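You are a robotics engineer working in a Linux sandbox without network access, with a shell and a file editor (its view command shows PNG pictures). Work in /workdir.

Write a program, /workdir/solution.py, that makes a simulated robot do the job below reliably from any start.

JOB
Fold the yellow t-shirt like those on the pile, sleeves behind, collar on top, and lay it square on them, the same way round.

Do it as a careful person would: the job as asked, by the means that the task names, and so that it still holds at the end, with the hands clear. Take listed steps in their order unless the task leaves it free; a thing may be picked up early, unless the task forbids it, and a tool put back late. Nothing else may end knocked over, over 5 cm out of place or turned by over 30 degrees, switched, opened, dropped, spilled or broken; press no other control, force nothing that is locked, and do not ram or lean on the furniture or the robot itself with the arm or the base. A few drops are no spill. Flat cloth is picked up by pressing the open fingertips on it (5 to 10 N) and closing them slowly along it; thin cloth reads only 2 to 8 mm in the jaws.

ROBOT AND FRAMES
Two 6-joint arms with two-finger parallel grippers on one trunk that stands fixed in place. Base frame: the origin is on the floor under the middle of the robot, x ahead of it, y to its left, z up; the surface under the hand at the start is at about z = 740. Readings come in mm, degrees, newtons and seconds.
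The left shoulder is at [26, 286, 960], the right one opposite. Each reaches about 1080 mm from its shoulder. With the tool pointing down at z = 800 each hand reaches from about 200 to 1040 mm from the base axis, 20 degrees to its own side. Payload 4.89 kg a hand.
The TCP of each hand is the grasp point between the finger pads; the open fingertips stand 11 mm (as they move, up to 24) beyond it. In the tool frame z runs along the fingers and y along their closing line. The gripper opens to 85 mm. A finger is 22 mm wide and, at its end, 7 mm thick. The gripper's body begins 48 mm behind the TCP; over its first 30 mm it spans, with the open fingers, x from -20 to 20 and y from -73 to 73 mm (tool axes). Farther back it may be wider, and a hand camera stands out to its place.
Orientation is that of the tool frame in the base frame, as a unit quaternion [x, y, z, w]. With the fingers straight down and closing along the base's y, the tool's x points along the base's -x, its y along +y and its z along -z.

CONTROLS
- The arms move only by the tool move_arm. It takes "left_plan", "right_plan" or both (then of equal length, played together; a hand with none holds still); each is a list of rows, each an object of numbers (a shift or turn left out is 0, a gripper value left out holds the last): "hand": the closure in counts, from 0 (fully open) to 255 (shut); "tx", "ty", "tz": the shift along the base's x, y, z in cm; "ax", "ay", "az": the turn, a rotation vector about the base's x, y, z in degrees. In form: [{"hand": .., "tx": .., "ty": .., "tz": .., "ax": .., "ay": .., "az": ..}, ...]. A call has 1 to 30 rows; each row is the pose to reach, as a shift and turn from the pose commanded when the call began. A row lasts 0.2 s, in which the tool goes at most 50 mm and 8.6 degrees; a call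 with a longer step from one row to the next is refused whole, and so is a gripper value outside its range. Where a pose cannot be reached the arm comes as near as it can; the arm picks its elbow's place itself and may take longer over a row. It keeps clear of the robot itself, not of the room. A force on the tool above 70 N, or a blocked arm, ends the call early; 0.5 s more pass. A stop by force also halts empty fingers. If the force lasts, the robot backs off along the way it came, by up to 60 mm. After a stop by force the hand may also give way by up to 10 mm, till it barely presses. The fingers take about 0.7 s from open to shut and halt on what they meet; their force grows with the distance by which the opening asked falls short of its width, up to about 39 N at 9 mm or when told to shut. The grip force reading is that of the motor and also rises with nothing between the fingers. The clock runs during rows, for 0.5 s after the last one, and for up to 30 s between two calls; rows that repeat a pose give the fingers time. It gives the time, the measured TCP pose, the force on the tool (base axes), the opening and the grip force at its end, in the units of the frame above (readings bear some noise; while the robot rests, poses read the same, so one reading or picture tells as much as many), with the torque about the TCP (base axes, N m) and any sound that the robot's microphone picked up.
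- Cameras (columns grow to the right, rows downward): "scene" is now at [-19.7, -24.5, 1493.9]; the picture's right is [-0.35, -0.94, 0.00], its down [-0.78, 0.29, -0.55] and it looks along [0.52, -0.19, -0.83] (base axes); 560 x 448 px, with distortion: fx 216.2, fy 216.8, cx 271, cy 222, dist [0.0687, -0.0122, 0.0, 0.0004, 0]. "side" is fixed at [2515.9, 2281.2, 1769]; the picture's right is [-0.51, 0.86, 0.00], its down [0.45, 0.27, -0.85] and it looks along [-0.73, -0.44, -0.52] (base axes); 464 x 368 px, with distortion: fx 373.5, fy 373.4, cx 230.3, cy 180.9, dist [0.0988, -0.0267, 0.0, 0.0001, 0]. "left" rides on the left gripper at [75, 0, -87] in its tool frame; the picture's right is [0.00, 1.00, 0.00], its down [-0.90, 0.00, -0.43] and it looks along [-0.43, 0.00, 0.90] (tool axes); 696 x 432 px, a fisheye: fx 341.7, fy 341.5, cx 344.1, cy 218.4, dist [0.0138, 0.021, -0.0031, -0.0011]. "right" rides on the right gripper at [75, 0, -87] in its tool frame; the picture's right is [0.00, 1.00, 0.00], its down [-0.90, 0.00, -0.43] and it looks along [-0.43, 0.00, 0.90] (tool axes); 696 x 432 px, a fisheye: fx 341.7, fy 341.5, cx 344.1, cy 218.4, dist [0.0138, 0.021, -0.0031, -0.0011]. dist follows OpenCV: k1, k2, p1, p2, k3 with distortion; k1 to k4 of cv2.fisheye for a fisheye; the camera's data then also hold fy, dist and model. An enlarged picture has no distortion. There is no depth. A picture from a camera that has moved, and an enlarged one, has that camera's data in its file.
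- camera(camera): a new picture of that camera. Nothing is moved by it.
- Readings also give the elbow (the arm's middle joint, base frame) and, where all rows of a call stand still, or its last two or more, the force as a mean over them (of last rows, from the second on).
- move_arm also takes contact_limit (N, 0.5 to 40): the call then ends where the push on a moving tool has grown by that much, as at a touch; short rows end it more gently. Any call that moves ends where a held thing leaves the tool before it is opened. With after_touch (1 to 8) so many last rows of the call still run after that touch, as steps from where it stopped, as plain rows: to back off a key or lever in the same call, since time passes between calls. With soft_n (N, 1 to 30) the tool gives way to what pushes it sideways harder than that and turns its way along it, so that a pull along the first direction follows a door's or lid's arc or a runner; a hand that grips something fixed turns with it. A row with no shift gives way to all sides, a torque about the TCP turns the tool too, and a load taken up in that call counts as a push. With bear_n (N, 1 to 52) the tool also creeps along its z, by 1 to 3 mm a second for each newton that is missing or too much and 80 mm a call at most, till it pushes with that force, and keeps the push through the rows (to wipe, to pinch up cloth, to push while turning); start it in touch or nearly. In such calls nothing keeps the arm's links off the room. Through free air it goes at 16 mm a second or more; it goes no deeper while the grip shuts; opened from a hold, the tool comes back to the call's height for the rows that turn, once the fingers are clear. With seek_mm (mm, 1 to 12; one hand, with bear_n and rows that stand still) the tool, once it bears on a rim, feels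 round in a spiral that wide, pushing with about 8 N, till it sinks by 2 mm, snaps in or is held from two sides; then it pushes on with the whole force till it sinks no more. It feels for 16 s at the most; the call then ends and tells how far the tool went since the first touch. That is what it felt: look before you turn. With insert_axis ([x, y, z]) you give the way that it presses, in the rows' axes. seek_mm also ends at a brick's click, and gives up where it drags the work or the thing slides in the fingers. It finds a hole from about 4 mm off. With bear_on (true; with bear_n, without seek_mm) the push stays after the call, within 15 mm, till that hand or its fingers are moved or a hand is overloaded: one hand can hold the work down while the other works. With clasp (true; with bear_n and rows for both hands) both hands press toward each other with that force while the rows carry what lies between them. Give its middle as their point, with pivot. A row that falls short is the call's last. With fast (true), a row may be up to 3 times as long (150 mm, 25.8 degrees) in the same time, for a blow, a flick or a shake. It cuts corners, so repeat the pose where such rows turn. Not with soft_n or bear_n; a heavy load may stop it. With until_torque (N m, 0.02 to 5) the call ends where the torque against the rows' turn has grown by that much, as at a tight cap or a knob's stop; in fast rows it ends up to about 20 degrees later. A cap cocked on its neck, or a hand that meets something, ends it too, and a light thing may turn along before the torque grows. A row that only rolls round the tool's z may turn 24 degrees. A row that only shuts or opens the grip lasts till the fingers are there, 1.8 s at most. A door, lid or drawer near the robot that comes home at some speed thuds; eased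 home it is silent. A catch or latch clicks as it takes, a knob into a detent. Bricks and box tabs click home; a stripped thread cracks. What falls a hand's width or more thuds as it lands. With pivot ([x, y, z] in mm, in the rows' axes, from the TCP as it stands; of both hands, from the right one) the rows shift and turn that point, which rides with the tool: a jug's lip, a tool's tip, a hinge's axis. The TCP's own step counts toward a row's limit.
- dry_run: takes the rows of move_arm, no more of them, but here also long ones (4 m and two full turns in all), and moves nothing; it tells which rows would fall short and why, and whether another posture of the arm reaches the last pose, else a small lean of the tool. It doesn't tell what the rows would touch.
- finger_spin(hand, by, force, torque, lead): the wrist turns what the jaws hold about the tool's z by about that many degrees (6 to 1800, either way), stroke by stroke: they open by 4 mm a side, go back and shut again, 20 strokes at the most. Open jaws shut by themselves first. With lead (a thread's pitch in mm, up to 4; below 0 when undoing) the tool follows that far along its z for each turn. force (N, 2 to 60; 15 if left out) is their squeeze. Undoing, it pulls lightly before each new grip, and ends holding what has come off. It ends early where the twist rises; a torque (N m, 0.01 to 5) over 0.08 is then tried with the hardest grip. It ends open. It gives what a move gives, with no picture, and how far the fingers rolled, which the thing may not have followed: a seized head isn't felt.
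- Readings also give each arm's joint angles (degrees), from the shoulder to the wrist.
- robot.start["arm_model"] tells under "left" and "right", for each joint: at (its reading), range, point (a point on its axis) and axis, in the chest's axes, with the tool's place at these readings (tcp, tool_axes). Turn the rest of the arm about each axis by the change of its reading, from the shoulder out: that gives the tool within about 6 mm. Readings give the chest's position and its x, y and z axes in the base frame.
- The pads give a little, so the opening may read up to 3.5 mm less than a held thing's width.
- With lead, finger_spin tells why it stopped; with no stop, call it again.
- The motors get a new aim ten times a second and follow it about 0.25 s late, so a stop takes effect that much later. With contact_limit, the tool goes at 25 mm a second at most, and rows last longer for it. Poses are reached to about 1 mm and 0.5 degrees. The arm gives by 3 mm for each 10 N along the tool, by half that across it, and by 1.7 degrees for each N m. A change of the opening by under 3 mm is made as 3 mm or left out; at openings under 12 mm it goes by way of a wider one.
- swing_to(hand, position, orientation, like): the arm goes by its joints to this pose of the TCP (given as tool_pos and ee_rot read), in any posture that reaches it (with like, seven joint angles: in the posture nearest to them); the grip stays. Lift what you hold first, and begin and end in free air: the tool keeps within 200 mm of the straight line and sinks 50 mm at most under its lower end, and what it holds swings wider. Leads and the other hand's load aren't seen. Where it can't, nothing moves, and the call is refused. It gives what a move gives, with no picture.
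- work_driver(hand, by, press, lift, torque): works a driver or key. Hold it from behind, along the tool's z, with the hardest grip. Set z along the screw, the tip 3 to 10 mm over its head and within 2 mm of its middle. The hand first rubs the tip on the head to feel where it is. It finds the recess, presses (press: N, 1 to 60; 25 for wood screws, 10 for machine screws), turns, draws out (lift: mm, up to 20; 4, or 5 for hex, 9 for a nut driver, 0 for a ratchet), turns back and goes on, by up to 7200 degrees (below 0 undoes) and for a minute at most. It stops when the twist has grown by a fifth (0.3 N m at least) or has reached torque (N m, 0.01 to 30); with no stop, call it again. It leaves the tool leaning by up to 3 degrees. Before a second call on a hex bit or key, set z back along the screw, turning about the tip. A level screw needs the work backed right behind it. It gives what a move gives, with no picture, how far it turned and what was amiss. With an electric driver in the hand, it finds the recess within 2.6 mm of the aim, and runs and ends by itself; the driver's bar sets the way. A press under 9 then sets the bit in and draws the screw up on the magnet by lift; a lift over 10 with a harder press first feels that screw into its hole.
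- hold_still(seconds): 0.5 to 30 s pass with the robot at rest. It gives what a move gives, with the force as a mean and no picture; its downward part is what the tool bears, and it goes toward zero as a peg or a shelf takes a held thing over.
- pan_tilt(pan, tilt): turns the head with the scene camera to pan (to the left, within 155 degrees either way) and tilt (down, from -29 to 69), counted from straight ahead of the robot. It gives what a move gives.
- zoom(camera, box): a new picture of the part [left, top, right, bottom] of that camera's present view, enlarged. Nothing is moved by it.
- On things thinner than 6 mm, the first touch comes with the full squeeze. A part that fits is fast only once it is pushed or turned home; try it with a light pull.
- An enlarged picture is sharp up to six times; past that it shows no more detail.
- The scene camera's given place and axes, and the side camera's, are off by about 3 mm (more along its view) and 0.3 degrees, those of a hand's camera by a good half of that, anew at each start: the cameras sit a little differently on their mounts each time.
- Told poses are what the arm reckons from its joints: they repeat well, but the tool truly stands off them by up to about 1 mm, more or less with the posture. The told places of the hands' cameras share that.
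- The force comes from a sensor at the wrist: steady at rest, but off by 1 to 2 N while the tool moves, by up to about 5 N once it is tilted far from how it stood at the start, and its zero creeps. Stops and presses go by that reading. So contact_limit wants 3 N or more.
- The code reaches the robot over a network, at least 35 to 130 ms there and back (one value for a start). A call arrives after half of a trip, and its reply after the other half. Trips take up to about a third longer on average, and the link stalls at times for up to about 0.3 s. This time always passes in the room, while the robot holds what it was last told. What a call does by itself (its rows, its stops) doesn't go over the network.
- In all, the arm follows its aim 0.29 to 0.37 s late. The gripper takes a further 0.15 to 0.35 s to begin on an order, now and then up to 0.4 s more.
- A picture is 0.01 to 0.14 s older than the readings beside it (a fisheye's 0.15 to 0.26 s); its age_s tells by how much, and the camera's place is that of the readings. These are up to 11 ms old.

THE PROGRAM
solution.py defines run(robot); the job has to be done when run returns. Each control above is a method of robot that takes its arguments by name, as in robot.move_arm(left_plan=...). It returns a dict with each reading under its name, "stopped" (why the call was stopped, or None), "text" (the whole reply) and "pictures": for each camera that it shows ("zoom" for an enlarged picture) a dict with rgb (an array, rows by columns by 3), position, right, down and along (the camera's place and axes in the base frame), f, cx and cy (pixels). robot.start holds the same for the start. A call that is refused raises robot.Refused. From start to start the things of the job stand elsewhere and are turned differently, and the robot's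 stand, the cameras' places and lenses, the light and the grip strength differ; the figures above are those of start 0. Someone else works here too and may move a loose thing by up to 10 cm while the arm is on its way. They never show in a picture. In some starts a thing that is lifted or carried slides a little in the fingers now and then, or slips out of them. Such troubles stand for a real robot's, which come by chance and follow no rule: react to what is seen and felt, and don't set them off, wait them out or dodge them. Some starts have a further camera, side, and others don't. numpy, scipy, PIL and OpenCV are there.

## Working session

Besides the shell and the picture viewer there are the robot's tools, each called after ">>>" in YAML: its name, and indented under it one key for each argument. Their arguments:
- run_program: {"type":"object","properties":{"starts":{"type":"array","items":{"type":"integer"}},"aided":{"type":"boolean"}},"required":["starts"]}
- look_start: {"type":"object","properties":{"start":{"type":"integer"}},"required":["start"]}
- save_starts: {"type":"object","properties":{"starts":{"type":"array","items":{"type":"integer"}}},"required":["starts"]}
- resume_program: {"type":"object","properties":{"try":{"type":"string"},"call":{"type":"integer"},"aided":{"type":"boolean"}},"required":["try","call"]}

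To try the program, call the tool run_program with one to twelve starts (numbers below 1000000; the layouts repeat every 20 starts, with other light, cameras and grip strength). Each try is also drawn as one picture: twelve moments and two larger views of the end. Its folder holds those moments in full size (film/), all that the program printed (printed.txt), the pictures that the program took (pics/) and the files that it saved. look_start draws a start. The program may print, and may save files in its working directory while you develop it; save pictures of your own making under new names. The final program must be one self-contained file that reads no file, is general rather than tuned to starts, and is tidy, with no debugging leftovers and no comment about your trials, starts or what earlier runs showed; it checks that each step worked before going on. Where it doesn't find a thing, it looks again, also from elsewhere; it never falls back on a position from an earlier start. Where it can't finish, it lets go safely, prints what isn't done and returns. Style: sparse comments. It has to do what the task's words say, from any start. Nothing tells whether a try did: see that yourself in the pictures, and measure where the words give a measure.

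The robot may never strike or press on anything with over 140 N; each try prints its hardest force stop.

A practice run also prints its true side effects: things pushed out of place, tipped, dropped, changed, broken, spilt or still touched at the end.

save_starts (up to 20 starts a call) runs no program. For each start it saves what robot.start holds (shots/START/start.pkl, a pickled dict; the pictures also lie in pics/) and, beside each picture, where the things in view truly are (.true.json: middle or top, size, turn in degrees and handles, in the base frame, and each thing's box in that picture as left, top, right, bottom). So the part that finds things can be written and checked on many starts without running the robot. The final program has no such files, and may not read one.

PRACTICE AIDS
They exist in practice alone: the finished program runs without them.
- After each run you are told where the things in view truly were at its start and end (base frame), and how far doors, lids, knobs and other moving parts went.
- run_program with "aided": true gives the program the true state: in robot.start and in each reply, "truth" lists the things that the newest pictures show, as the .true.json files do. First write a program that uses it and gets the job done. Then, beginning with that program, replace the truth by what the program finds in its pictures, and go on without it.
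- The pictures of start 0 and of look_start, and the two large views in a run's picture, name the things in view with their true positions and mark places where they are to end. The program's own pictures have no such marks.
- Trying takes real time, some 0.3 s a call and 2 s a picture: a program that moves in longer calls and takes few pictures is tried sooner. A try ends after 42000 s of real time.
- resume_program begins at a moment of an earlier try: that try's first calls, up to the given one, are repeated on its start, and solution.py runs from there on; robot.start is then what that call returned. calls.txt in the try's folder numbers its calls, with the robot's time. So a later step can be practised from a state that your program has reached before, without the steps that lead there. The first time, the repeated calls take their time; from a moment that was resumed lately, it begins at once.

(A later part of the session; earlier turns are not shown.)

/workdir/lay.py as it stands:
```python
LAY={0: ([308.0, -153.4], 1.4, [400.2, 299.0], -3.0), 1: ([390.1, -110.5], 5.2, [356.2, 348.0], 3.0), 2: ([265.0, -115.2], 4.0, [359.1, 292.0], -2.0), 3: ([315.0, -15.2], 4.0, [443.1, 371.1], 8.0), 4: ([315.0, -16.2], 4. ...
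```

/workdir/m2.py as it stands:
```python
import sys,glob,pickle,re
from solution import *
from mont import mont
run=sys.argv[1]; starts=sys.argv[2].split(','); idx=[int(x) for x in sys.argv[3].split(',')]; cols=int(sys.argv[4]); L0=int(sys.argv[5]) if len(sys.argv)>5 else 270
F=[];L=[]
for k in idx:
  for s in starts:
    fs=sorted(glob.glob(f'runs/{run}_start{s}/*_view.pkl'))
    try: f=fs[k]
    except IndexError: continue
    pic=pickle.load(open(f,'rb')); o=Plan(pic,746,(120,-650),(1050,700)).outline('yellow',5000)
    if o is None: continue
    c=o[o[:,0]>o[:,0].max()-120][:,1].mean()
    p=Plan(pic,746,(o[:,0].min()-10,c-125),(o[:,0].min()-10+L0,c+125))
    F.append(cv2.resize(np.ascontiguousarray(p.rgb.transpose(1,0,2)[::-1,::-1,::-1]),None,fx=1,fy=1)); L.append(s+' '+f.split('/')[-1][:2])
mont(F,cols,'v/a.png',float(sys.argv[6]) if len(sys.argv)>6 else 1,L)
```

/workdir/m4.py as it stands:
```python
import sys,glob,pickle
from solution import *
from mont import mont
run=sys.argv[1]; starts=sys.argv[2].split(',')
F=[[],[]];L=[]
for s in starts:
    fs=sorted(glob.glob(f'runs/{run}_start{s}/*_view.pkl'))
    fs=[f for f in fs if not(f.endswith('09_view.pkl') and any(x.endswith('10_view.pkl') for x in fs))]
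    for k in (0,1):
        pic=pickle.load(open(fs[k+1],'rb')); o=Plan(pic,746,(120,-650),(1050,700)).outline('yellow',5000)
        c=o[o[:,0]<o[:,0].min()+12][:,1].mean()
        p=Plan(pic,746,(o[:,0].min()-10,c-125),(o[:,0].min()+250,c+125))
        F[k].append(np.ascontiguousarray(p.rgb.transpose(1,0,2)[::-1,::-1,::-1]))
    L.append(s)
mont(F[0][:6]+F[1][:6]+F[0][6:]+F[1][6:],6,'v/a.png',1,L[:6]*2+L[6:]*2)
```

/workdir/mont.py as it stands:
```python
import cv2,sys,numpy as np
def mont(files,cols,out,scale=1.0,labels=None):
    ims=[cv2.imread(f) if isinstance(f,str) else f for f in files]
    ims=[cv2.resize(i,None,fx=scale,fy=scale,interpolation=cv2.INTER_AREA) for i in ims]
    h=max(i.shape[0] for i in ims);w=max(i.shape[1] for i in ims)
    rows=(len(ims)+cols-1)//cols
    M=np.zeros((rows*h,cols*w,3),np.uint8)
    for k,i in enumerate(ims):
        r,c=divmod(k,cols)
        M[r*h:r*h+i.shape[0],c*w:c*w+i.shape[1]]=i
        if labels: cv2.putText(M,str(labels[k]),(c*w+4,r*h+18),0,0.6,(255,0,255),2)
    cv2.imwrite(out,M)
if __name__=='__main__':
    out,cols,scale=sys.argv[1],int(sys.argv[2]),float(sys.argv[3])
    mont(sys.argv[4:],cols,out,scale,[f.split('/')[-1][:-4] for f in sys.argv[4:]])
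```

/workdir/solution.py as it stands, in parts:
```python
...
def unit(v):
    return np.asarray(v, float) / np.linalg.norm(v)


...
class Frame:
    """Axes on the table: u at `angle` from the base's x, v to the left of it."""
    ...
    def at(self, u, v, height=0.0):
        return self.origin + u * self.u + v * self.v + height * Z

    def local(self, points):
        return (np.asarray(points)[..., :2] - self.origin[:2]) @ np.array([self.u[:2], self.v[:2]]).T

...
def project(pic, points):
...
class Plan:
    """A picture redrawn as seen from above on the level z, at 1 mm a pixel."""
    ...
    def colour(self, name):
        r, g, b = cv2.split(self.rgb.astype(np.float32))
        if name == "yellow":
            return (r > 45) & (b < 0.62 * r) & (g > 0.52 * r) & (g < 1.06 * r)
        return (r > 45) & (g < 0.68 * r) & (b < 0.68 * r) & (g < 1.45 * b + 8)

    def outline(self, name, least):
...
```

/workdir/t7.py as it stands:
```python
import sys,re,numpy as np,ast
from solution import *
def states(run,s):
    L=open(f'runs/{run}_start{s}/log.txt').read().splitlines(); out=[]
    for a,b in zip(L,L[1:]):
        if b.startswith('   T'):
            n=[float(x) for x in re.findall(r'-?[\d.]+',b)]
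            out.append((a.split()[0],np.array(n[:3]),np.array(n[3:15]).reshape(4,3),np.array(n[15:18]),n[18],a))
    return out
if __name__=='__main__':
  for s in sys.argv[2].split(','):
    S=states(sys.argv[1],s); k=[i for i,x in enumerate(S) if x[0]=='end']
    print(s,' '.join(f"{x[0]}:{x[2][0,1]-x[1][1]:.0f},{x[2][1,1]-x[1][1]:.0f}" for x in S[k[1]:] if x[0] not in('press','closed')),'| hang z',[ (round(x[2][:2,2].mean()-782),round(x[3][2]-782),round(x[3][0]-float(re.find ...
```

View /workdir/v/a.png

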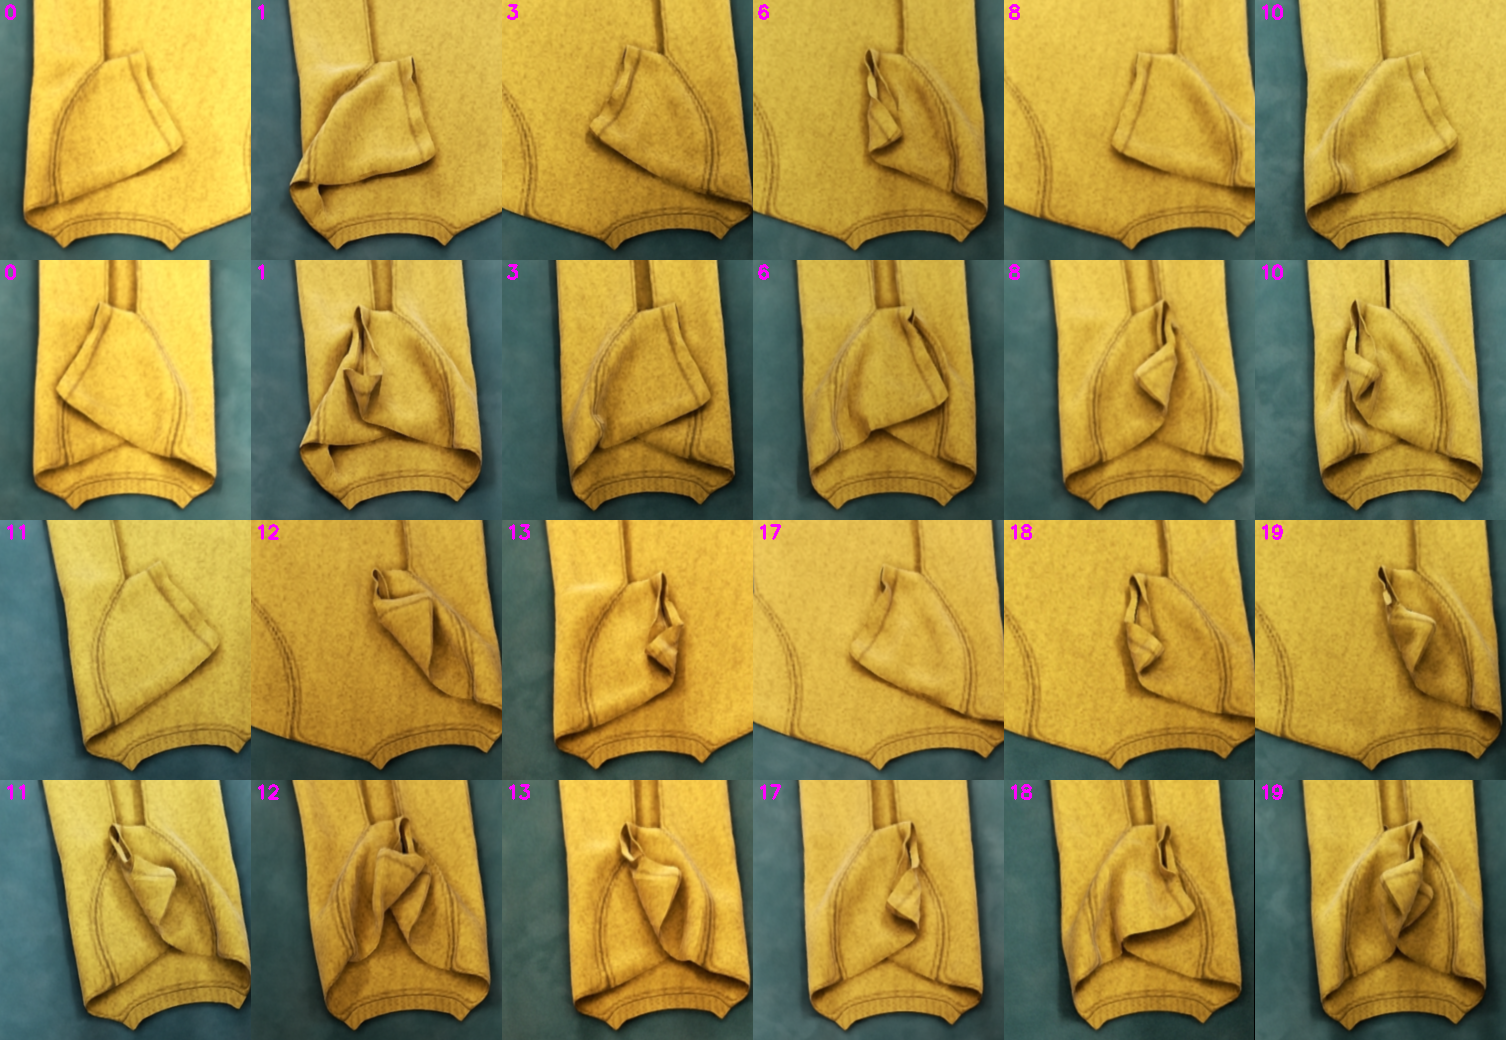

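```bash
cd /workdir; for d in runs/00[5-9]_*; do echo -n "${d#runs/} "; head -1 $d/log.txt | python3 -c "
import sys,ast
try:
  P=ast.literal_eval(sys.stdin.read()); print({k:P[k] for k in P if k in('s','yaw','lean','soft','allow','zend','slant','cuffbite','roll','bite0','n')})
except Exception as e: print('-')"; done | sed "s/'//g; s/ //g"; grep ^shirt runs/010_start3/log.txt
```

```text
005_start18-
005_start5-
005_start9-
006_start0-
006_start1-
006_start11-
006_start12-
006_start13-
006_start14-
006_start16-
006_start17-
006_start19-
006_start5-
006_start6-
006_start9-
007_start0{s:0.5,yaw:30,lean:40,zend:13,soft:0.35}
007_start1{s:0.5,yaw:0,lean:40,zend:13,soft:0.35}
007_start11{s:0.62,yaw:0,lean:40,zend:25,soft:0.35}
007_start12{s:0.5,yaw:30,lean:40,zend:25,soft:0.35}
007_start13{s:0.5,yaw:30,lean:15,zend:13,soft:0.35}
007_start14{s:0.5,yaw:30,lean:40,zend:13,soft:0.6}
007_start16{s:0.4,yaw:0,lean:40,zend:13,soft:0.35}
007_start17{s:0.4,yaw:30,lean:40,zend:13,soft:0.35}
007_start18{s:0.5,yaw:30,lean:40,zend:13,soft:0.15}
007_start5{s:0.5,yaw:57,lean:40,zend:13,soft:0.35}
007_start6{s:0.62,yaw:30,lean:40,zend:13,soft:0.35}
007_start9{s:0.5,yaw:30,lean:55,zend:13,soft:0.35}
008_start0-
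009_start0{s:0.56,yaw:25,lean:55,zend:13,soft:0.6,allow:22,cuffbite:28}
009_start1{s:0.56,yaw:10,lean:55,zend:13,soft:0.6,allow:22,cuffbite:28}
009_start10{s:0.56,yaw:25,lean:65,zend:18,soft:0.6,allow:22,cuffbite:28}
009_start12{s:0.56,yaw:25,lean:55,zend:13,soft:0.6,allow:22,cuffbite:23}
009_start13{s:0.56,yaw:25,lean:55,zend:13,soft:0.6,allow:14,cuffbite:28}
009_start14{s:0.56,yaw:25,lean:55,zend:24,soft:0.6,allow:22,cuffbite:28}
009_start16{s:0.56,yaw:25,lean:55,zend:13,soft:0.6,allow:22,cuffbite:28}
009_start17{s:0.56,yaw:40,lean:55,zend:13,soft:0.6,allow:22,cuffbite:28}
009_start18{s:0.45,yaw:25,lean:55,zend:13,soft:0.6,allow:22,cuffbite:28}
009_start2{s:0.66,yaw:25,lean:55,zend:13,soft:0.6,allow:22,cuffbite:28}
009_start5{s:0.56,yaw:25,lean:55,zend:13,soft:0.9,allow:22,cuffbite:28}
009_start9{s:0.62,yaw:25,lean:55,zend:20,soft:0.9,allow:14,cuffbite:28}
shirt 448.89537786284586 165.06592946205492 [[111.0, 258.0], [203.0, 204.0]] [[17.5, 3.4], [451.4, 168.8], [451.6, -164.1]]head: cannot open 'runs/005_start18/log.txt' for reading: No such file or directory
head: cannot open 'runs/005_start5/log.txt' for reading: No such file or directory
head: cannot open 'runs/005_start9/log.txt' for reading: No such file or directory
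head: cannot open 'runs/006_start0/log.txt' for reading: No such file or directory
head: cannot open 'runs/006_start1/log.txt' for reading: No such file or directory
head: cannot open 'runs/006_start11/log.txt' for reading: No such file or directory
head: cannot open 'runs/006_start12/log.txt' for reading: No such file or directory
head: cannot open 'runs/006_start13/log.txt' for reading: No such file or directory
head: cannot open 'runs/006_start14/log.txt' for reading: No such file or directory
head: cannot open 'runs/006_start16/log.txt' for reading: No such file or directory
head: cannot open 'runs/006_start17/log.txt' for reading: No such file or directory
head: cannot open 'runs/006_start19/log.txt' for reading: No such file or directory
head: cannot open 'runs/006_start5/log.txt' for reading: No such file or directory
head: cannot open 'runs/006_start6/log.txt' for reading: No such file or directory
head: cannot open 'runs/006_start9/log.txt' for reading: No such file or directory
head: cannot open 'runs/008_start0/log.txt' for reading: No such file or directory
```

```bash
cd /workdir; python3 m4.py 007 0,1,5,6,9,11,12,13,14,16,17,18 2>&1 | tail -1; cp v/a.png v/b.png; python3 m4.py 009 0,1,2,5,9,12,13,14,16,17,18 2>&1 | tail -1
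```

```text
IndexError: list index out of range
```

View /workdir/v/b.png

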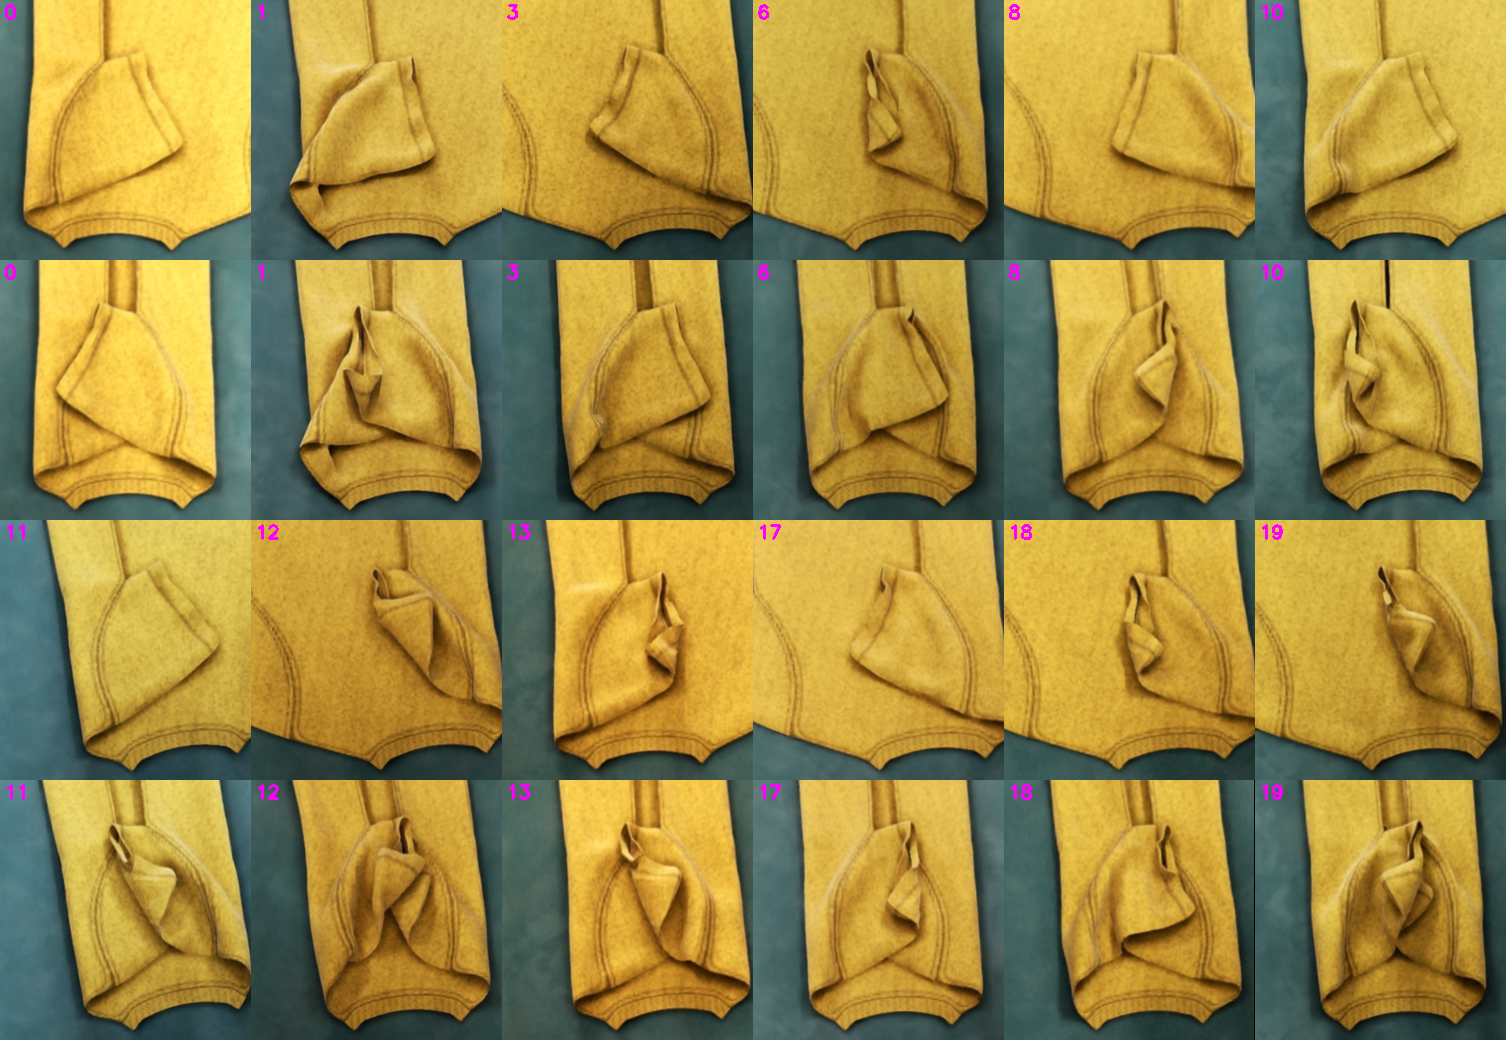

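```bash
cd /workdir; python3 m2.py 007 0,1,5,6,9,11,12,13,14,16,17,18 1 6 260; cp v/a.png v/b.png;  python3 m2.py 009 0,1,2,5,9,10,12,13,14,16,17,18 1 6 260; python3 -c "
import cv2,numpy as np
cv2.imwrite('v/a.png',np.vstack([cv2.imread('v/b.png'),cv2.imread('v/a.png')]))"
```

```text
(no output)
```

View /workdir/v/a.png

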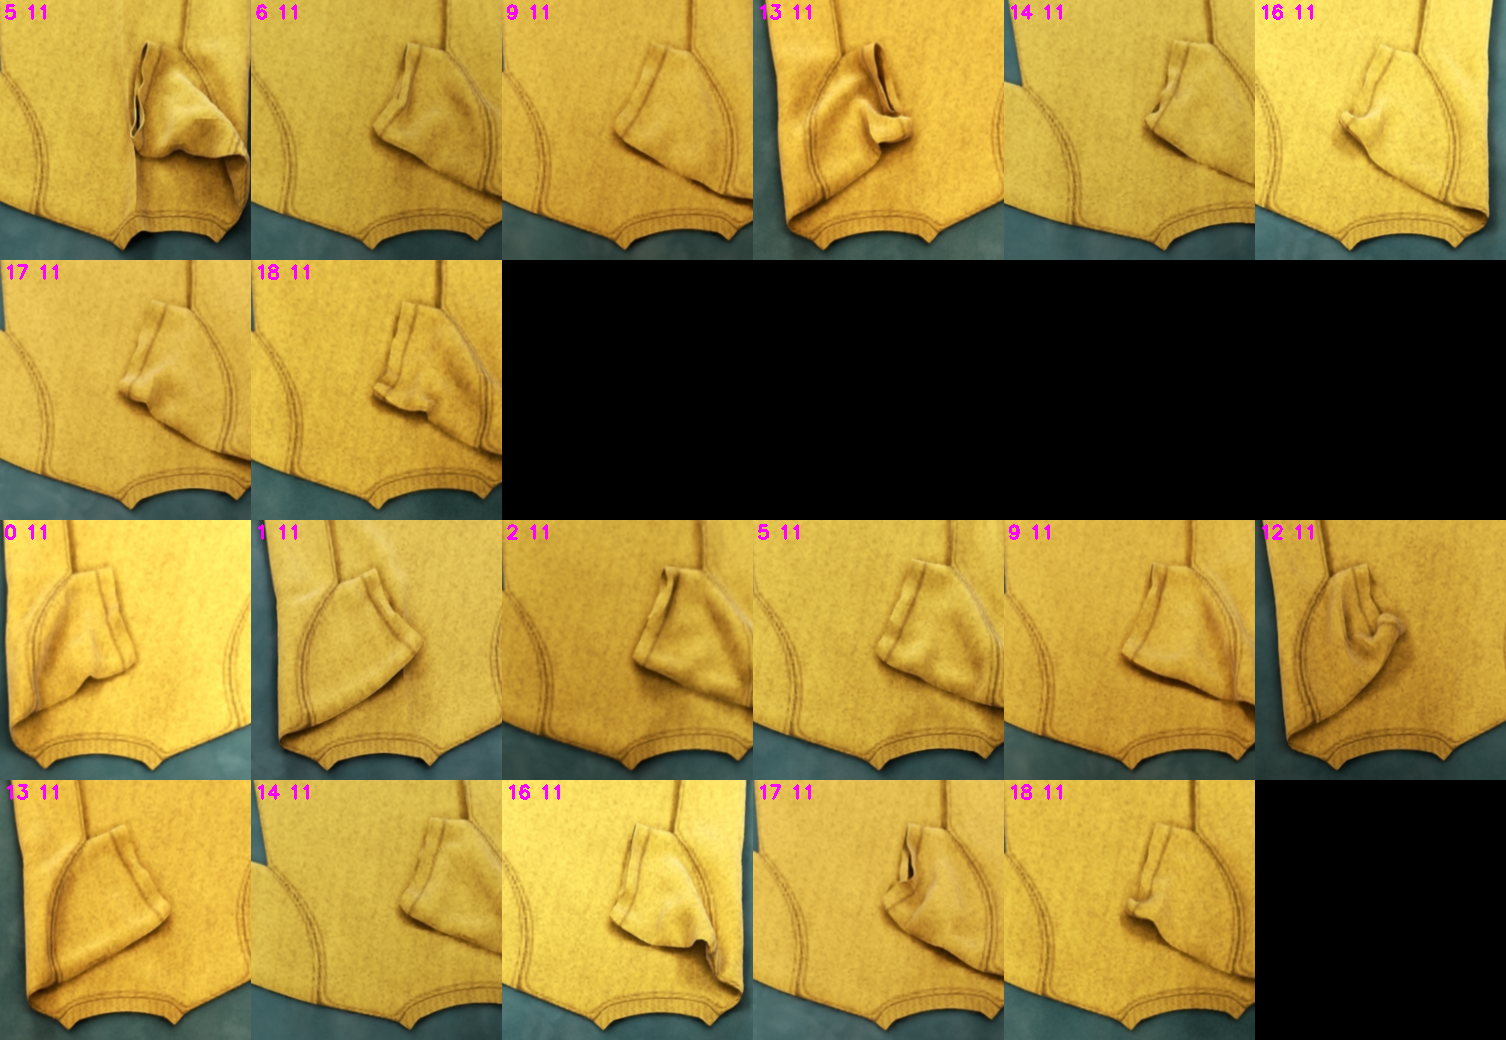

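```bash
cd /workdir; for s in 18 10 6; do echo == $s; grep -A24 "^bundle" runs/010_start$s/log.txt | grep -v "^press" | sed 's/F\[[^]]*\]//g; s/\.0\b//g' | cut -c1-200 | head -16; grep ^pile runs/010_start$s/log.txt | head -1; done; tail -3 runs/010_start19/calls.txt | cut -c1-700; cat lay.py
```

```text
== 18
bundle [547.98166973  39.08814874 740.        ] -172.39307202844088 230.36514492903967 179.36644066889644 21.190347113166208
offset left -7
offset right -5
   T [444, 26, 751] [[332, 37, 745], [334, -10, 744], [410, 19, 756], [416, -19, 751]] [339, 18, 742] 775
closed t 78.5 | l [505.5, 97.9, 773.2]  w7.2 g15.8 | r [524.5, -27.8, 772.2]  w6.5 g21.9
   T [442, 28, 751] [[333, 43, 745], [334, -6, 744], [409, 22, 756], [415, -16, 751]] [339, 21, 742] 775
hang t 81.4 | l [348.5, 78, 1033.7]  w6.8 g14.9 | r [365.9, -51.5, 1034]  w6 g20.2
   T [351, 18, 925] [[332, 65, 820], [346, -17, 822], [349, 19, 877], [357, -23, 874]] [363, 35, 810] 1027
over t 85.9 | l [572.5, 488.9, 1011.4]  w6.5 g13.1 | r [599.9, 361.6, 1012.1]  w5.2 g40
   T [605, 434, 911] [[578, 479, 803], [592, 400, 806], [599, 437, 863], [605, 395, 857]] [613, 445, 800] 1012
option 2
half t 87.8 | l [522.9, 478.2, 949.8]  w6.5 g13.4 | r [550.6, 351.2, 949.3]  w5.2 g40.2
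   T [565, 427, 851] [[574, 484, 783], [592, 397, 786], [567, 433, 797], [575, 393, 799]] [618, 448, 783] 947
laid t 90.5 | l [404.5, 452.6, 827.7]  w6.5 g12.6 | r [432.6, 325.4, 827.5]  w4.8 g40.1
   T [496, 414, 796] [[570, 490, 786], [589, 399, 792], [547, 429, 792], [556, 391, 798]] [598, 450, 783] 822
result [ -6. -88.] [224. 120.] 5.3 225 191
pile 770.9 [510.5 408.9] 12.2 221 179 true [514.0, 406.0, 771.0] 11.0
== 10
bundle [590.05599422 -63.54001575 740.        ] -178.32121861526585 231.79759438047085 168.62920280304357 30.229318071033052
offset left -4
offset right -7.5
   T [488, -69, 752] [[385, -68, 746], [377, -94, 760], [456, -34, 762], [456, -135, 748]] [382, -80, 742] 785
closed t 83.7 | l [558.1, -1, 772.6]  w7.6 g8.3 | r [557.2, -127.6, 771.8]  w6.8 g15
   T [486, -69, 752] [[385, -67, 745], [378, -92, 759], [456, -33, 762], [456, -134, 748]] [382, -79, 742] 785
hang t 86.5 | l [394.8, -4.2, 1029.9]  w7.2 g6.5 | r [398.6, -134.6, 1030.3]  w6.5 g14.4
   T [394, -74, 920] [[385, -60, 820], [376, -112, 813], [382, -35, 883], [405, -136, 882]] [413, -89, 801] 1025
over t 90.4 | l [532.5, 345.5, 1009.7]  w6.5 g5.3 | r [567.5, 220.7, 1010.1]  w6.1 g12.7
   T [584, 287, 909] [[576, 301, 805], [587, 248, 796], [567, 324, 867], [613, 234, 870]] [622, 282, 801] 1010
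option 2
half t 92.9 | l [484.2, 331.8, 946]  w6.5 g5.3 | r [520.3, 205.6, 945.4]  w6.1 g14
   T [540, 276, 847] [[568, 302, 788], [574, 246, 783], [515, 307, 798], [585, 231, 813]] [603, 282, 750] 943
laid t 95.6 | l [365.9, 298.1, 822]  w6.5 g4.4 | r [402.3, 173.7, 822.2]  w6.1 g12.4
   T [472, 255, 795] [[558, 296, 792], [568, 243, 786], [501, 302, 790], [531, 211, 802]] [585, 270, 784] 818
result [  -3. -104.] [231.  86.] -3.3 229 175
pile 766.3 [475.7 261.6] 15.9 222 180 true [480.0, 262.0, 771.0] 15.0
== 6
bundle [495.23963967  18.17373266 740.        ] -173.4326889530308 232.24493568330865 176.5441465956474 15.372923751958158
offset left -3
offset right -7
   T [393, 8, 752] [[295, 15, 744], [291, -28, 744], [357, 3, 755], [358, -47, 750]] [282, 0, 742] 777
closed t 77.9 | l [458.5, 78.9, 773]  w6.5 g21.7 | r [469.7, -47.7, 772.3]  w7.6 g15.5
   T [391, 8, 752] [[295, 16, 744], [291, -28, 744], [357, 4, 756], [358, -46, 750]] [283, 0, 742] 777
hang t 80.6 | l [294.7, 60.5, 1033.8]  w6.1 g21.3 | r [308.9, -69.4, 1032.3]  w6.8 g12.1
   T [301, -4, 920] [[288, 17, 830], [297, -35, 822], [302, -2, 869], [307, -54, 871]] [322, -1, 798] 1027
over t 86.1 | l [564.1, 498.5, 1011.8]  w5.3 g41.9 | r [556.6, 368.2, 1012.3]  w6.5 g10.3
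   T [585, 431, 910] [[567, 455, 814], [574, 402, 808], [581, 437, 857], [584, 383, 856]] [601, 427, 793] 1010
option 2
half t 88.9 | l [514.7, 500.3, 949.2]  w5.3 g41.5 | r [505.5, 370.9, 949.1]  w6.5 g10.4
   T [547, 434, 848] [[564, 461, 784], [575, 401, 787], [559, 437, 794], [558, 386, 800]] [608, 427, 747] 945
laid t 91.7 | l [392, 509.2, 825.4]  w4.9 g42 | r [383.2, 378.8, 825.2]  w6.1 g9.3
   T [476, 439, 796] [[557, 461, 787], [556, 399, 792], [535, 438, 792], [521, 386, 802]] [597, 430, 782] 820
result [ -2. -99.] [232.  94.] -1.2 233 182
pile 768.8 [482.4 437.8] -3.6 220 179 true [484.0, 438.0, 771.0] -4.0
66 81.3 s move_arm
67 81.4 s zoom
68 86.4 s move_arm
LAY={0: ([308.0, -153.4], 1.4, [400.2, 299.0], -3.0), 1: ([390.1, -110.5], 5.2, [356.2, 348.0], 3.0), 2: ([265.0, -115.2], 4.0, [359.1, 292.0], -2.0), 3: ([315.0, -15.2], 4.0, [443.1, 371.1], 8.0), 4: ([315.0, -16.2], 4.1, [415.1, 361.1], 8.0), 5: ([321.0, -15.3], 4.4, [432.1, 436.0], 2.0), 6: ([268.0, 0.9], 3.6, [370.3, 446.0], -4.0), 7: ([365.0, -15.2], 4.0, [408.1, 377.0], 2.0), 8: ([315.0, -66.2], 4.1, [459.1, 305.0], 2.0), 9: ([415.0, -16.2], 4.1, [509.1, 390.0], 2.0), 10: ([365.0, -116.2], 4.1, [369.9, 232.5], 15.0), 11: ([338.3, -98.9], 9.9, [351.6, 351.1], 6.0), 12: ([326.1, -92.0], 6.7, [309.1, 389.9], -8.0), 13: ([370.1, -167.6], 5.3, [385.1, 278.0], 2.0), 14: ([351.2, 8.1], 9.7, [414.3, 461.0], 4.0), 15: ([315.0, -66.2], 4.1, [440.4, 328.1], 5.0), 16: ([425.0, -53.0], 0.1, [545.3, 370.0], -4.0), 17: ([340.0, 46.8], 4.1, [402.2, 488.0], 3.0), 18: ([315.0, 33.8], 4.1, [402.1, 384.2], 11.0), 19: ([294.1, -34.4], 4.7, [352.6, 437.9], -6.0)}
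```

```bash
cd /workdir; cat > t8.py <<'E'
import sys,glob,pickle,re
from solution import *
from mont import mont
from lay import LAY
from t7 import states
run=sys.argv[1]; F=[];L=[]
for s in sys.argv[2].split(','):
    pic=pickle.load(open(sorted(glob.glob(f'runs/{run}_start{s}/*_view.pkl'))[-1],'rb'))
    S=[x for x in states(run,s) if x[0]=='hang'][0]
    n=re.findall(r'\| . \[([^\]]*)\]',S[5]); l,r=[np.array(eval(x)) for x in n]
    mid=(l+r)/2-[0,0,24]; v=unit((l-r)*[1,1,0]); u=np.cross(v,Z)
    V,H=np.meshgrid(np.arange(150,-150,-1.),np.arange(30,-290,-1.))
    pts=mid+u*12+V[...,None]*v+H[...,None]*Z
    c,rw=project(pic,pts); im=cv2.remap(np.ascontiguousarray(pic['rgb']),c.astype('f'),rw.astype('f'),1)
    p=Plan.__new__(Plan); p.rgb=im; m=p.colour('yellow')
    ext=[]
    for h in (30,80,120,150):
        k=V[0][m[30+h]]; ext.append((int(k.max()),int(k.min())) if len(k) else None)
    pic=pickle.load(open(sorted(glob.glob(f'runs/{run}_start{s}/*_left.pkl'))[-1],'rb'))
    f=Frame(*LAY[int(s)%20][2:]); c=f.at(114,0)
    o=Plan(pic,800,c-150,c+150).outline('yellow',9000)
    fin=[]
    if o is not None:
      uu,vv=f.local(o).T
      fin=[(int(vv[abs(uu-k)<3].max()),int(vv[abs(uu-k)<3].min())) for k in (30,100,150,190)]
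    print(s,ext,[sum(e)/2 for e in ext if e],'|',fin,[sum(e)/2 for e in fin])
    F.append(im[...,::-1].copy());L.append(s)
mont(F,5,'v/a.png',0.9,L)
E
python3 t8.py 010 1,3,6,8,10,11,12,13,17,18
```

```text
1 [(82, -87), (85, -88), (87, -88), (88, -89)] [-2.5, -1.5, -0.5, -0.5] | [(83, -81), (86, -93), (96, -95), (80, -93)] [1.0, -3.5, 0.5, -6.5]
3 [(83, -63), (86, -85), (95, -90), (101, -94)] [10.0, 0.5, 2.5, 3.5] | [(88, -80), (99, -87), (106, -95), (101, -99)] [4.0, 6.0, 5.5, 1.0]
6 [(50, -58), (87, -86), (88, -87), (86, -89)] [-4.0, 0.5, 0.5, -1.5] | [(83, -86), (85, -88), (89, -93), (91, -95)] [-1.5, -1.5, -2.0, -2.0]
8 [(87, -85), (88, -94), (91, -96), (93, -97)] [1.0, -3.0, -2.5, -2.0] | [(79, -89), (88, -97), (98, -104), (99, -102)] [-5.0, -4.5, -3.0, -1.5]
10 [(83, -78), (78, -84), (77, -88), (77, -90)] [2.5, -3.0, -5.5, -6.5] | [(79, -81), (78, -89), (81, -96), (83, -96)] [-1.0, -5.5, -7.5, -6.5]
11 [(88, -94), (88, -102), (89, -106), (90, -108)] [-3.0, -7.0, -8.5, -9.0] | [(80, -90), (89, -95), (95, -100), (95, -99)] [-5.0, -3.0, -2.5, -2.0]
12 [(89, -96), (88, -107), (91, -111), (92, -113)] [-3.5, -9.5, -10.0, -10.5] | [(84, -96), (93, -101), (102, -108), (96, -104)] [-6.0, -4.0, -3.0, -4.0]
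13 [(85, -87), (82, -90), (84, -92), (84, -95)] [-1.0, -4.0, -4.0, -5.5] | [(84, -86), (88, -92), (94, -99), (92, -100)] [-1.0, -2.0, -2.5, -4.0]
17 [(90, -84), (92, -86), (93, -88), (94, -90)] [3.0, 3.0, 2.5, 2.0] | [(87, -82), (92, -90), (95, -95), (98, -95)] [2.5, 1.0, 0.0, 1.5]
18 [(89, -85), (94, -85), (98, -86), (103, -87)] [2.0, 4.5, 6.0, 8.0] | [(90, -80), (107, -80), (119, -81), (109, -79)] [5.0, 13.5, 19.0, 15.0]
```

View /workdir/v/a.png

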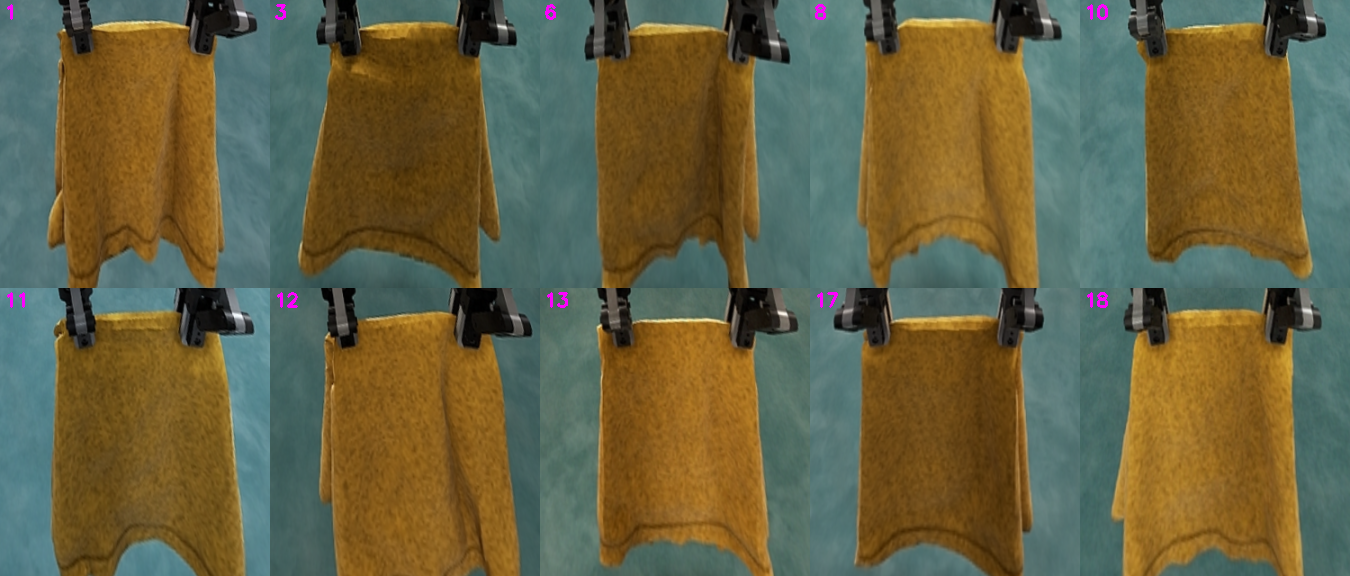

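>>> save_starts:
  starts: [1000,1001,1002,1003,1004,1005,1006,1007,1008,1009,1010,1011,1012,1013,1014,1015,1016,1017,1018,1019]

```text
shots/1000: start.pkl, pics/000_scene.true.json, pics/000_right.true.json, pics/000_left.true.json, pics/000_side.true.json
shots/1001: start.pkl, pics/000_scene.true.json, pics/000_right.true.json, pics/000_left.true.json, pics/000_side.true.json
shots/1002: start.pkl, pics/000_scene.true.json, pics/000_right.true.json, pics/000_left.true.json, pics/000_side.true.json
shots/1003: start.pkl, pics/000_scene.true.json, pics/000_right.true.json, pics/000_left.true.json, pics/000_side.true.json
shots/1004: start.pkl, pics/000_scene.true.json, pics/000_right.true.json, pics/000_left.true.json, pics/000_side.true.json
shots/1005: start.pkl, pics/000_scene.true.json, pics/000_right.true.json, pics/000_left.true.json, pics/000_side.true.json
shots/1006: start.pkl, pics/000_scene.true.json, pics/000_right.true.json, pics/000_left.true.json, pics/000_side.true.json
shots/1007: start.pkl, pics/000_scene.true.json, pics/000_right.true.json, pics/000_left.true.json, pics/000_side.true.json
shots/1008: start.pkl, pics/000_scene.true.json, pics/000_right.true.json, pics/000_left.true.json, pics/000_side.true.json
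shots/1009: start.pkl, pics/000_scene.true.json, pics/000_right.true.json, pics/000_left.true.json, pics/000_side.true.json
shots/1010: start.pkl, pics/000_scene.true.json, pics/000_right.true.json, pics/000_left.true.json, pics/000_side.true.json
shots/1011: start.pkl, pics/000_scene.true.json, pics/000_right.true.json, pics/000_left.true.json, pics/000_side.true.json
shots/1012: start.pkl, pics/000_scene.true.json, pics/000_right.true.json, pics/000_left.true.json, pics/000_side.true.json
shots/1013: start.pkl, pics/000_scene.true.json, pics/000_right.true.json, pics/000_left.true.json, pics/000_side.true.json
shots/1014: start.pkl, pics/000_scene.true.json, pics/000_right.true.json, pics/000_left.true.json, pics/000_side.true.json
shots/1015: start.pkl, pics/000_scene.true.json, pics/000_right.true.json, pics/000_left.true.json, pics/000_side.true.json
shots/1016: start.pkl, pics/000_scene.true.json, pics/000_right.true.json, pics/000_left.true.json, pics/000_side.true.json
shots/1017: start.pkl, pics/000_scene.true.json, pics/000_right.true.json, pics/000_left.true.json, pics/000_side.true.json
shots/1018: start.pkl, pics/000_scene.true.json, pics/000_right.true.json, pics/000_left.true.json, pics/000_side.true.json
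shots/1019: start.pkl, pics/000_scene.true.json, pics/000_right.true.json, pics/000_left.true.json, pics/000_side.true.json
```

```bash
cd /workdir; grep -h ^pile runs/010_*/log.txt runs/009_*/log.txt | python3 -c "
import sys,re,numpy as np
R=np.array([[float(x) for x in re.findall(r'-?[\d.]+',l)] for l in sys.stdin])
e=np.c_[R[:,0],R[:,1]-R[:,6],R[:,2]-R[:,7],(R[:,3]-R[:,9]+180)%360-180,R[:,4],R[:,5]]
for k in (0,1): print(e[k::2].mean(0).round(1),e[k::2].std(0).round(1))
"; ls runs/010_start3/pics | head -8; cat runs/010_start3/pics/$(ls runs/010_start3/pics | grep json | sed -n 2p); ls shots | head -50 | tr '\n' ' '
```

```text
[ 7.693e+02 -3.800e+00  1.000e-01  8.000e-01  2.212e+02  1.795e+02] [3.8 2.9 1.7 0.3 1.6 1.4]
[ 7.693e+02 -2.200e+00 -4.000e-01  1.100e+00  2.216e+02  1.769e+02] [3.8 2.7 1.8 0.4 2.  1.4]
000_left.json
000_left.png
000_right.json
000_right.png
000_scene.json
000_scene.png
000_side.json
000_side.png
{"position": [546.2, -323.2, 1078.0], "right": [-0.0003, 1.0, 0.001], "down": [0.9022, -0.0001, 0.4312], "along": [0.4312, 0.001, -0.9022], "f": 341.7, "cx": 344.1, "cy": 218.4, "fy": 341.5, "dist": [0.0138, 0.021, -0.0031, -0.0011], "model": "fisheye", "age_s": 0.201}0 1 10 1000 1001 1002 1003 1004 1005 1006 1007 1008 1009 1010 1011 1012 1013 1014 1015 1016 1017 1018 1019 11 12 13 14 15 16 17 18 19 2 3 4 5 6 7 8 9 
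```

```bash
cd /workdir; cat > t9.py <<'E'
import pickle,glob,sys
from solution import *
from lay import LAY
R={}
for d in sorted(glob.glob('shots/*')):
    s=int(d.split('/')[1]); st=pickle.load(open(d+'/start.pkl','rb'))
    so,sa,po,pa=LAY[s%20]
    for cam in ('scene','left','right'):
        pic=st['pictures'][cam]
        for name,f,us,vs,z in (('yellow',Frame(so,sa),range(80,420,20),range(-140,141,20),3),('red',Frame(po,pa),range(15,70,8),range(-70,71,10),40),('table',Frame(so,sa),range(260,440,20),(-200,-215,-230),0)):
            P3=np.array([f.at(u,v,z) for u in us for v in vs]); c,r=project(pic,P3)
            h,w=pic['rgb'].shape[:2]; k=(c>0)&(c<w-1)&(r>0)&(r<h-1)
            if k.sum()<20: continue
            px=cv2.GaussianBlur(pic['rgb'],(0,0),.7)[r[k].round().astype(int),c[k].round().astype(int)].astype(float)
            if name!='table': px=px[(px[:,0]>1.3*px[:,2])&(px[:,0]>45)]
            if len(px)<20: continue
            m=np.median(px,0); R.setdefault((name,cam),[]).append([m[0],m[1]/m[0],m[2]/m[0],(m[1]-m[2])/max(m[0]-m[2],1)])
for k,v in R.items():
    v=np.array(v); print(k,len(v),'r,g/r,b/r,hue min',v.min(0).round(2),'max',v.max(0).round(2))
E
python3 t9.py; python3 - <<'E'
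import json,glob
for s in (3,1003,1013,13):
    for t in json.load(open(f'/workdir/shots/{s}/pics/000_scene.true.json')):
        if 'shirt' in t['name']: print(s,t['name'],t['centre'],t.get('yaw'),t.get('size'))
E
```

```text
('yellow', 'scene') 40 r,g/r,b/r,hue min [208.     0.79   0.28   0.71] max [254.     0.94   0.43   0.89]
('red', 'scene') 40 r,g/r,b/r,hue min [1.88e+02 3.90e-01 3.10e-01 7.00e-02] max [2.54e+02 5.30e-01 4.50e-01 1.70e-01]
('table', 'scene') 40 r,g/r,b/r,hue min [59.    1.31  1.22 -8.  ] max [109.     1.56   1.62  13.  ]
('yellow', 'left') 40 r,g/r,b/r,hue min [141.     0.8    0.28   0.72] max [254.     0.93   0.44   0.89]
('red', 'left') 25 r,g/r,b/r,hue min [1.93e+02 4.00e-01 3.20e-01 8.00e-02] max [2.55e+02 5.30e-01 4.40e-01 1.60e-01]
('table', 'left') 34 r,g/r,b/r,hue min [47.5   1.29  1.18 -6.  ] max [101.     1.56   1.61  14.  ]
('yellow', 'right') 40 r,g/r,b/r,hue min [196.     0.8    0.29   0.71] max [255.     0.97   0.49   0.95]
('table', 'right') 40 r,g/r,b/r,hue min [ 67.     1.27   1.14 -14.  ] max [115.     1.57   1.7   15.  ]Traceback (most recent call last):
  File "<stdin>", line 4, in <module>
TypeError: string indices must be integers, not 'str'
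```

```bash
cd /workdir; python3 - <<'E'
import json,glob
for s in (3,1003,1013,13):
    J=json.load(open(f'/workdir/shots/{s}/pics/000_scene.true.json'))
    T=J if isinstance(J,list) else [v for v in J.values() if isinstance(v,list)][0]
    for t in T:
        if 'shirt' in t['name']: print(s,t['name'],t['centre'],t.get('yaw'),t.get('size'))
E
cat runs/010_start3/pics/000_scene.json; ls runs/010_start3/pics | tr '\n' ' '; cat fake.py | head -40
```

```text
3 yellow t-shirt [534.0, 0.0, 742.0] None None
3 folded t-shirt [556.0, 387.0, 771.0] -82.0 [189.0, 229.0, 21.0]
3 folded t-shirt [567.0, 397.0, 750.0] -85.0 [189.0, 229.0, 21.0]
1003 yellow t-shirt [534.0, 0.0, 742.0] None None
1003 folded t-shirt [556.0, 387.0, 771.0] -82.0 [189.0, 229.0, 21.0]
1003 folded t-shirt [567.0, 397.0, 750.0] -85.0 [189.0, 229.0, 21.0]
1013 yellow t-shirt [589.0, -148.0, 742.0] None None
1013 folded t-shirt [499.0, 282.0, 771.0] -88.0 [189.0, 229.0, 21.0]
1013 folded t-shirt [510.0, 287.0, 750.0] -90.0 [189.0, 229.0, 21.0]
13 yellow t-shirt [589.0, -148.0, 742.0] None None
13 folded t-shirt [499.0, 282.0, 771.0] -88.0 [189.0, 229.0, 21.0]
13 folded t-shirt [510.0, 287.0, 750.0] -90.0 [189.0, 229.0, 21.0]
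{"position": [-14.8, 3.9, 1494.7], "right": [0.0561, -0.9984, 0.0], "down": [-0.8247, -0.0464, -0.5636], "along": [0.5627, 0.0316, -0.826], "f": 261.8, "cx": 271.0, "cy": 222.0, "fy": 262.5, "dist": [0.0687, -0.0122, 0.0, 0.0004, 0], "model": "radial", "age_s": 0.032}000_left.json 000_left.png 000_right.json 000_right.png 000_scene.json 000_scene.png 000_side.json 000_side.png 003_scene.json 003_scene.png 004_zoom.json 004_zoom.png 006_left.json 006_left.png 010_left.json 010_left.png 012_left.json 012_left.png 018_right.json 018_right.png 019_left.json 019_left.png 024_right.json 024_right.png 025_left.json 025_left.png 031_scene.json 031_scene.png 032_zoom.json 032_zoom.png 035_left.json 035_left.png 036_right.json 036_right.png 041_left.json 041_left.png 042_right.json 042_right.png 049_scene.json 049_scene.png 050_zoom.json 050_zoom.png 052_left.json 052_left.png 053_right.json 053_right.png 058_left.json 058_left.png 059_right.json 059_right.png 066_scene.json 066_scene.png 067_zoom.json 067_zoom.png 069_left.json 069_left.png 070_right.json 070_right.png 075_left.json 075_left.png 076_right.json 076_right.png 079_zoom.json 079_zoom.png 091_left.json 091_left.png 094_left.json 094_left.png """offline stand-in: kinematics only, checks reach and arm-to-arm gaps of the planned paths"""
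import json,sys,numpy as np
from arm import *
```

```bash
cd /workdir; grep -rh "move ended" runs/*/printed.txt | sort | uniq -c | cut -c1-250; cat dry1.py | head -50
```

```text
      1 trouble: a move ended 135 mm short (None)
      1 trouble: a move ended 3 mm short (stopped in row 14 (right hand): the force on the tool passed its limit at 70 N (the readings are from after the stop); the commanded pose is now the measured one)
      1 trouble: a move ended 47 mm short (None)
      1 trouble: a move ended 48 mm short (None)
      1 trouble: a move ended 54 mm short (None)
      1 trouble: a move ended 72 mm short (None)
      2 trouble: a move ended 75 mm short (None)
      1 trouble: a move ended 77 mm short (None)
      1 trouble: a move ended 84 mm short (None)

def run(robot):
    j=Job(robot); j.park(); A=j.arms
    cuff=np.array([[113,257.],[203,205]]); res=[]
    def dry(tag,paths):
        t=robot.dry_run(**{h+"_plan":A.rows(h,p) for h,p in paths.items()})["text"]
        res.append((tag,{h:[(p[0],p[1].as_quat()) for p in ps] for h,ps in paths.items()},t))
    for i,(o,a,po,pa) in LAY.items():
        f=Frame(o,a); pile=Frame(po,pa)
        for side in (-1,1):
          for hs,cs in ((0,0),(0,4),(4,0),(4,4),(0,8),(-4,0),(0,-4)):
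            hem_hand,cuff_hand=HANDS[::side]; along=unit(cuff[1]-cuff[0]); u,v=cuff[0]+.56*(cuff[1]-cuff[0])
            g={hem_hand:Grip(f.at(424,side*166.5),side*f.v,f.v,side*hs),cuff_hand:Grip(f.at(u,side*v),along[0]*side*f.v-along[1]*f.u,f.v,-side*cs)}
            out=side*f.v; line=f.at(0,side*92)
            p={hem_hand:j.fold_path(g[hem_hand],line,out,17,13,0,0,.6,8),cuff_hand:j.fold_path(g[cuff_hand],line,out,22,13,55,side*25,.6,8)}
            dry(('side',i,side,hs,cs),{h:[g[h].above(130),g[h].above(60),g[h].above(0)]+p[h]+j.way_out(p[h][-1],-out)[-3::2] for h in g})
        g=j.end_grips(pile,0,66,36,7)
        for L,R,roll in ((0,0,0),(15,15,0),(30,30,0),(45,45,0),(15,0,0),(30,0,0),(45,0,0),(0,30,0),(15,30,15),(30,30,15),(45,45,15),(30,45,30)):
            p={h:[] for h in HANDS}
            for t in np.linspace(0,1,7):
                for h,side,e in (('left',1,L),('right',-1,R)):
                    p[h].append(pose(pile.at(235+(21-235)*t,side*67,42+22*t+199*(1-t)),turn(pile.v,-(55+(e-55)*t))*turn(pile.u,roll*t*(side<0))*g[h].rot,0))
            pre={h:[pose(f.at(40,s*67,280),g[h].rot,0)] for h,s in (('left',1),('right',-1))}
            dry(('lay',i,L,R,roll),{h:pre[h]+p[h]+j.way_out(p[h][-1],-pile.u)[-3::2] for h in g})
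    _pk.dump(res,open('dry.pkl','wb'))
```

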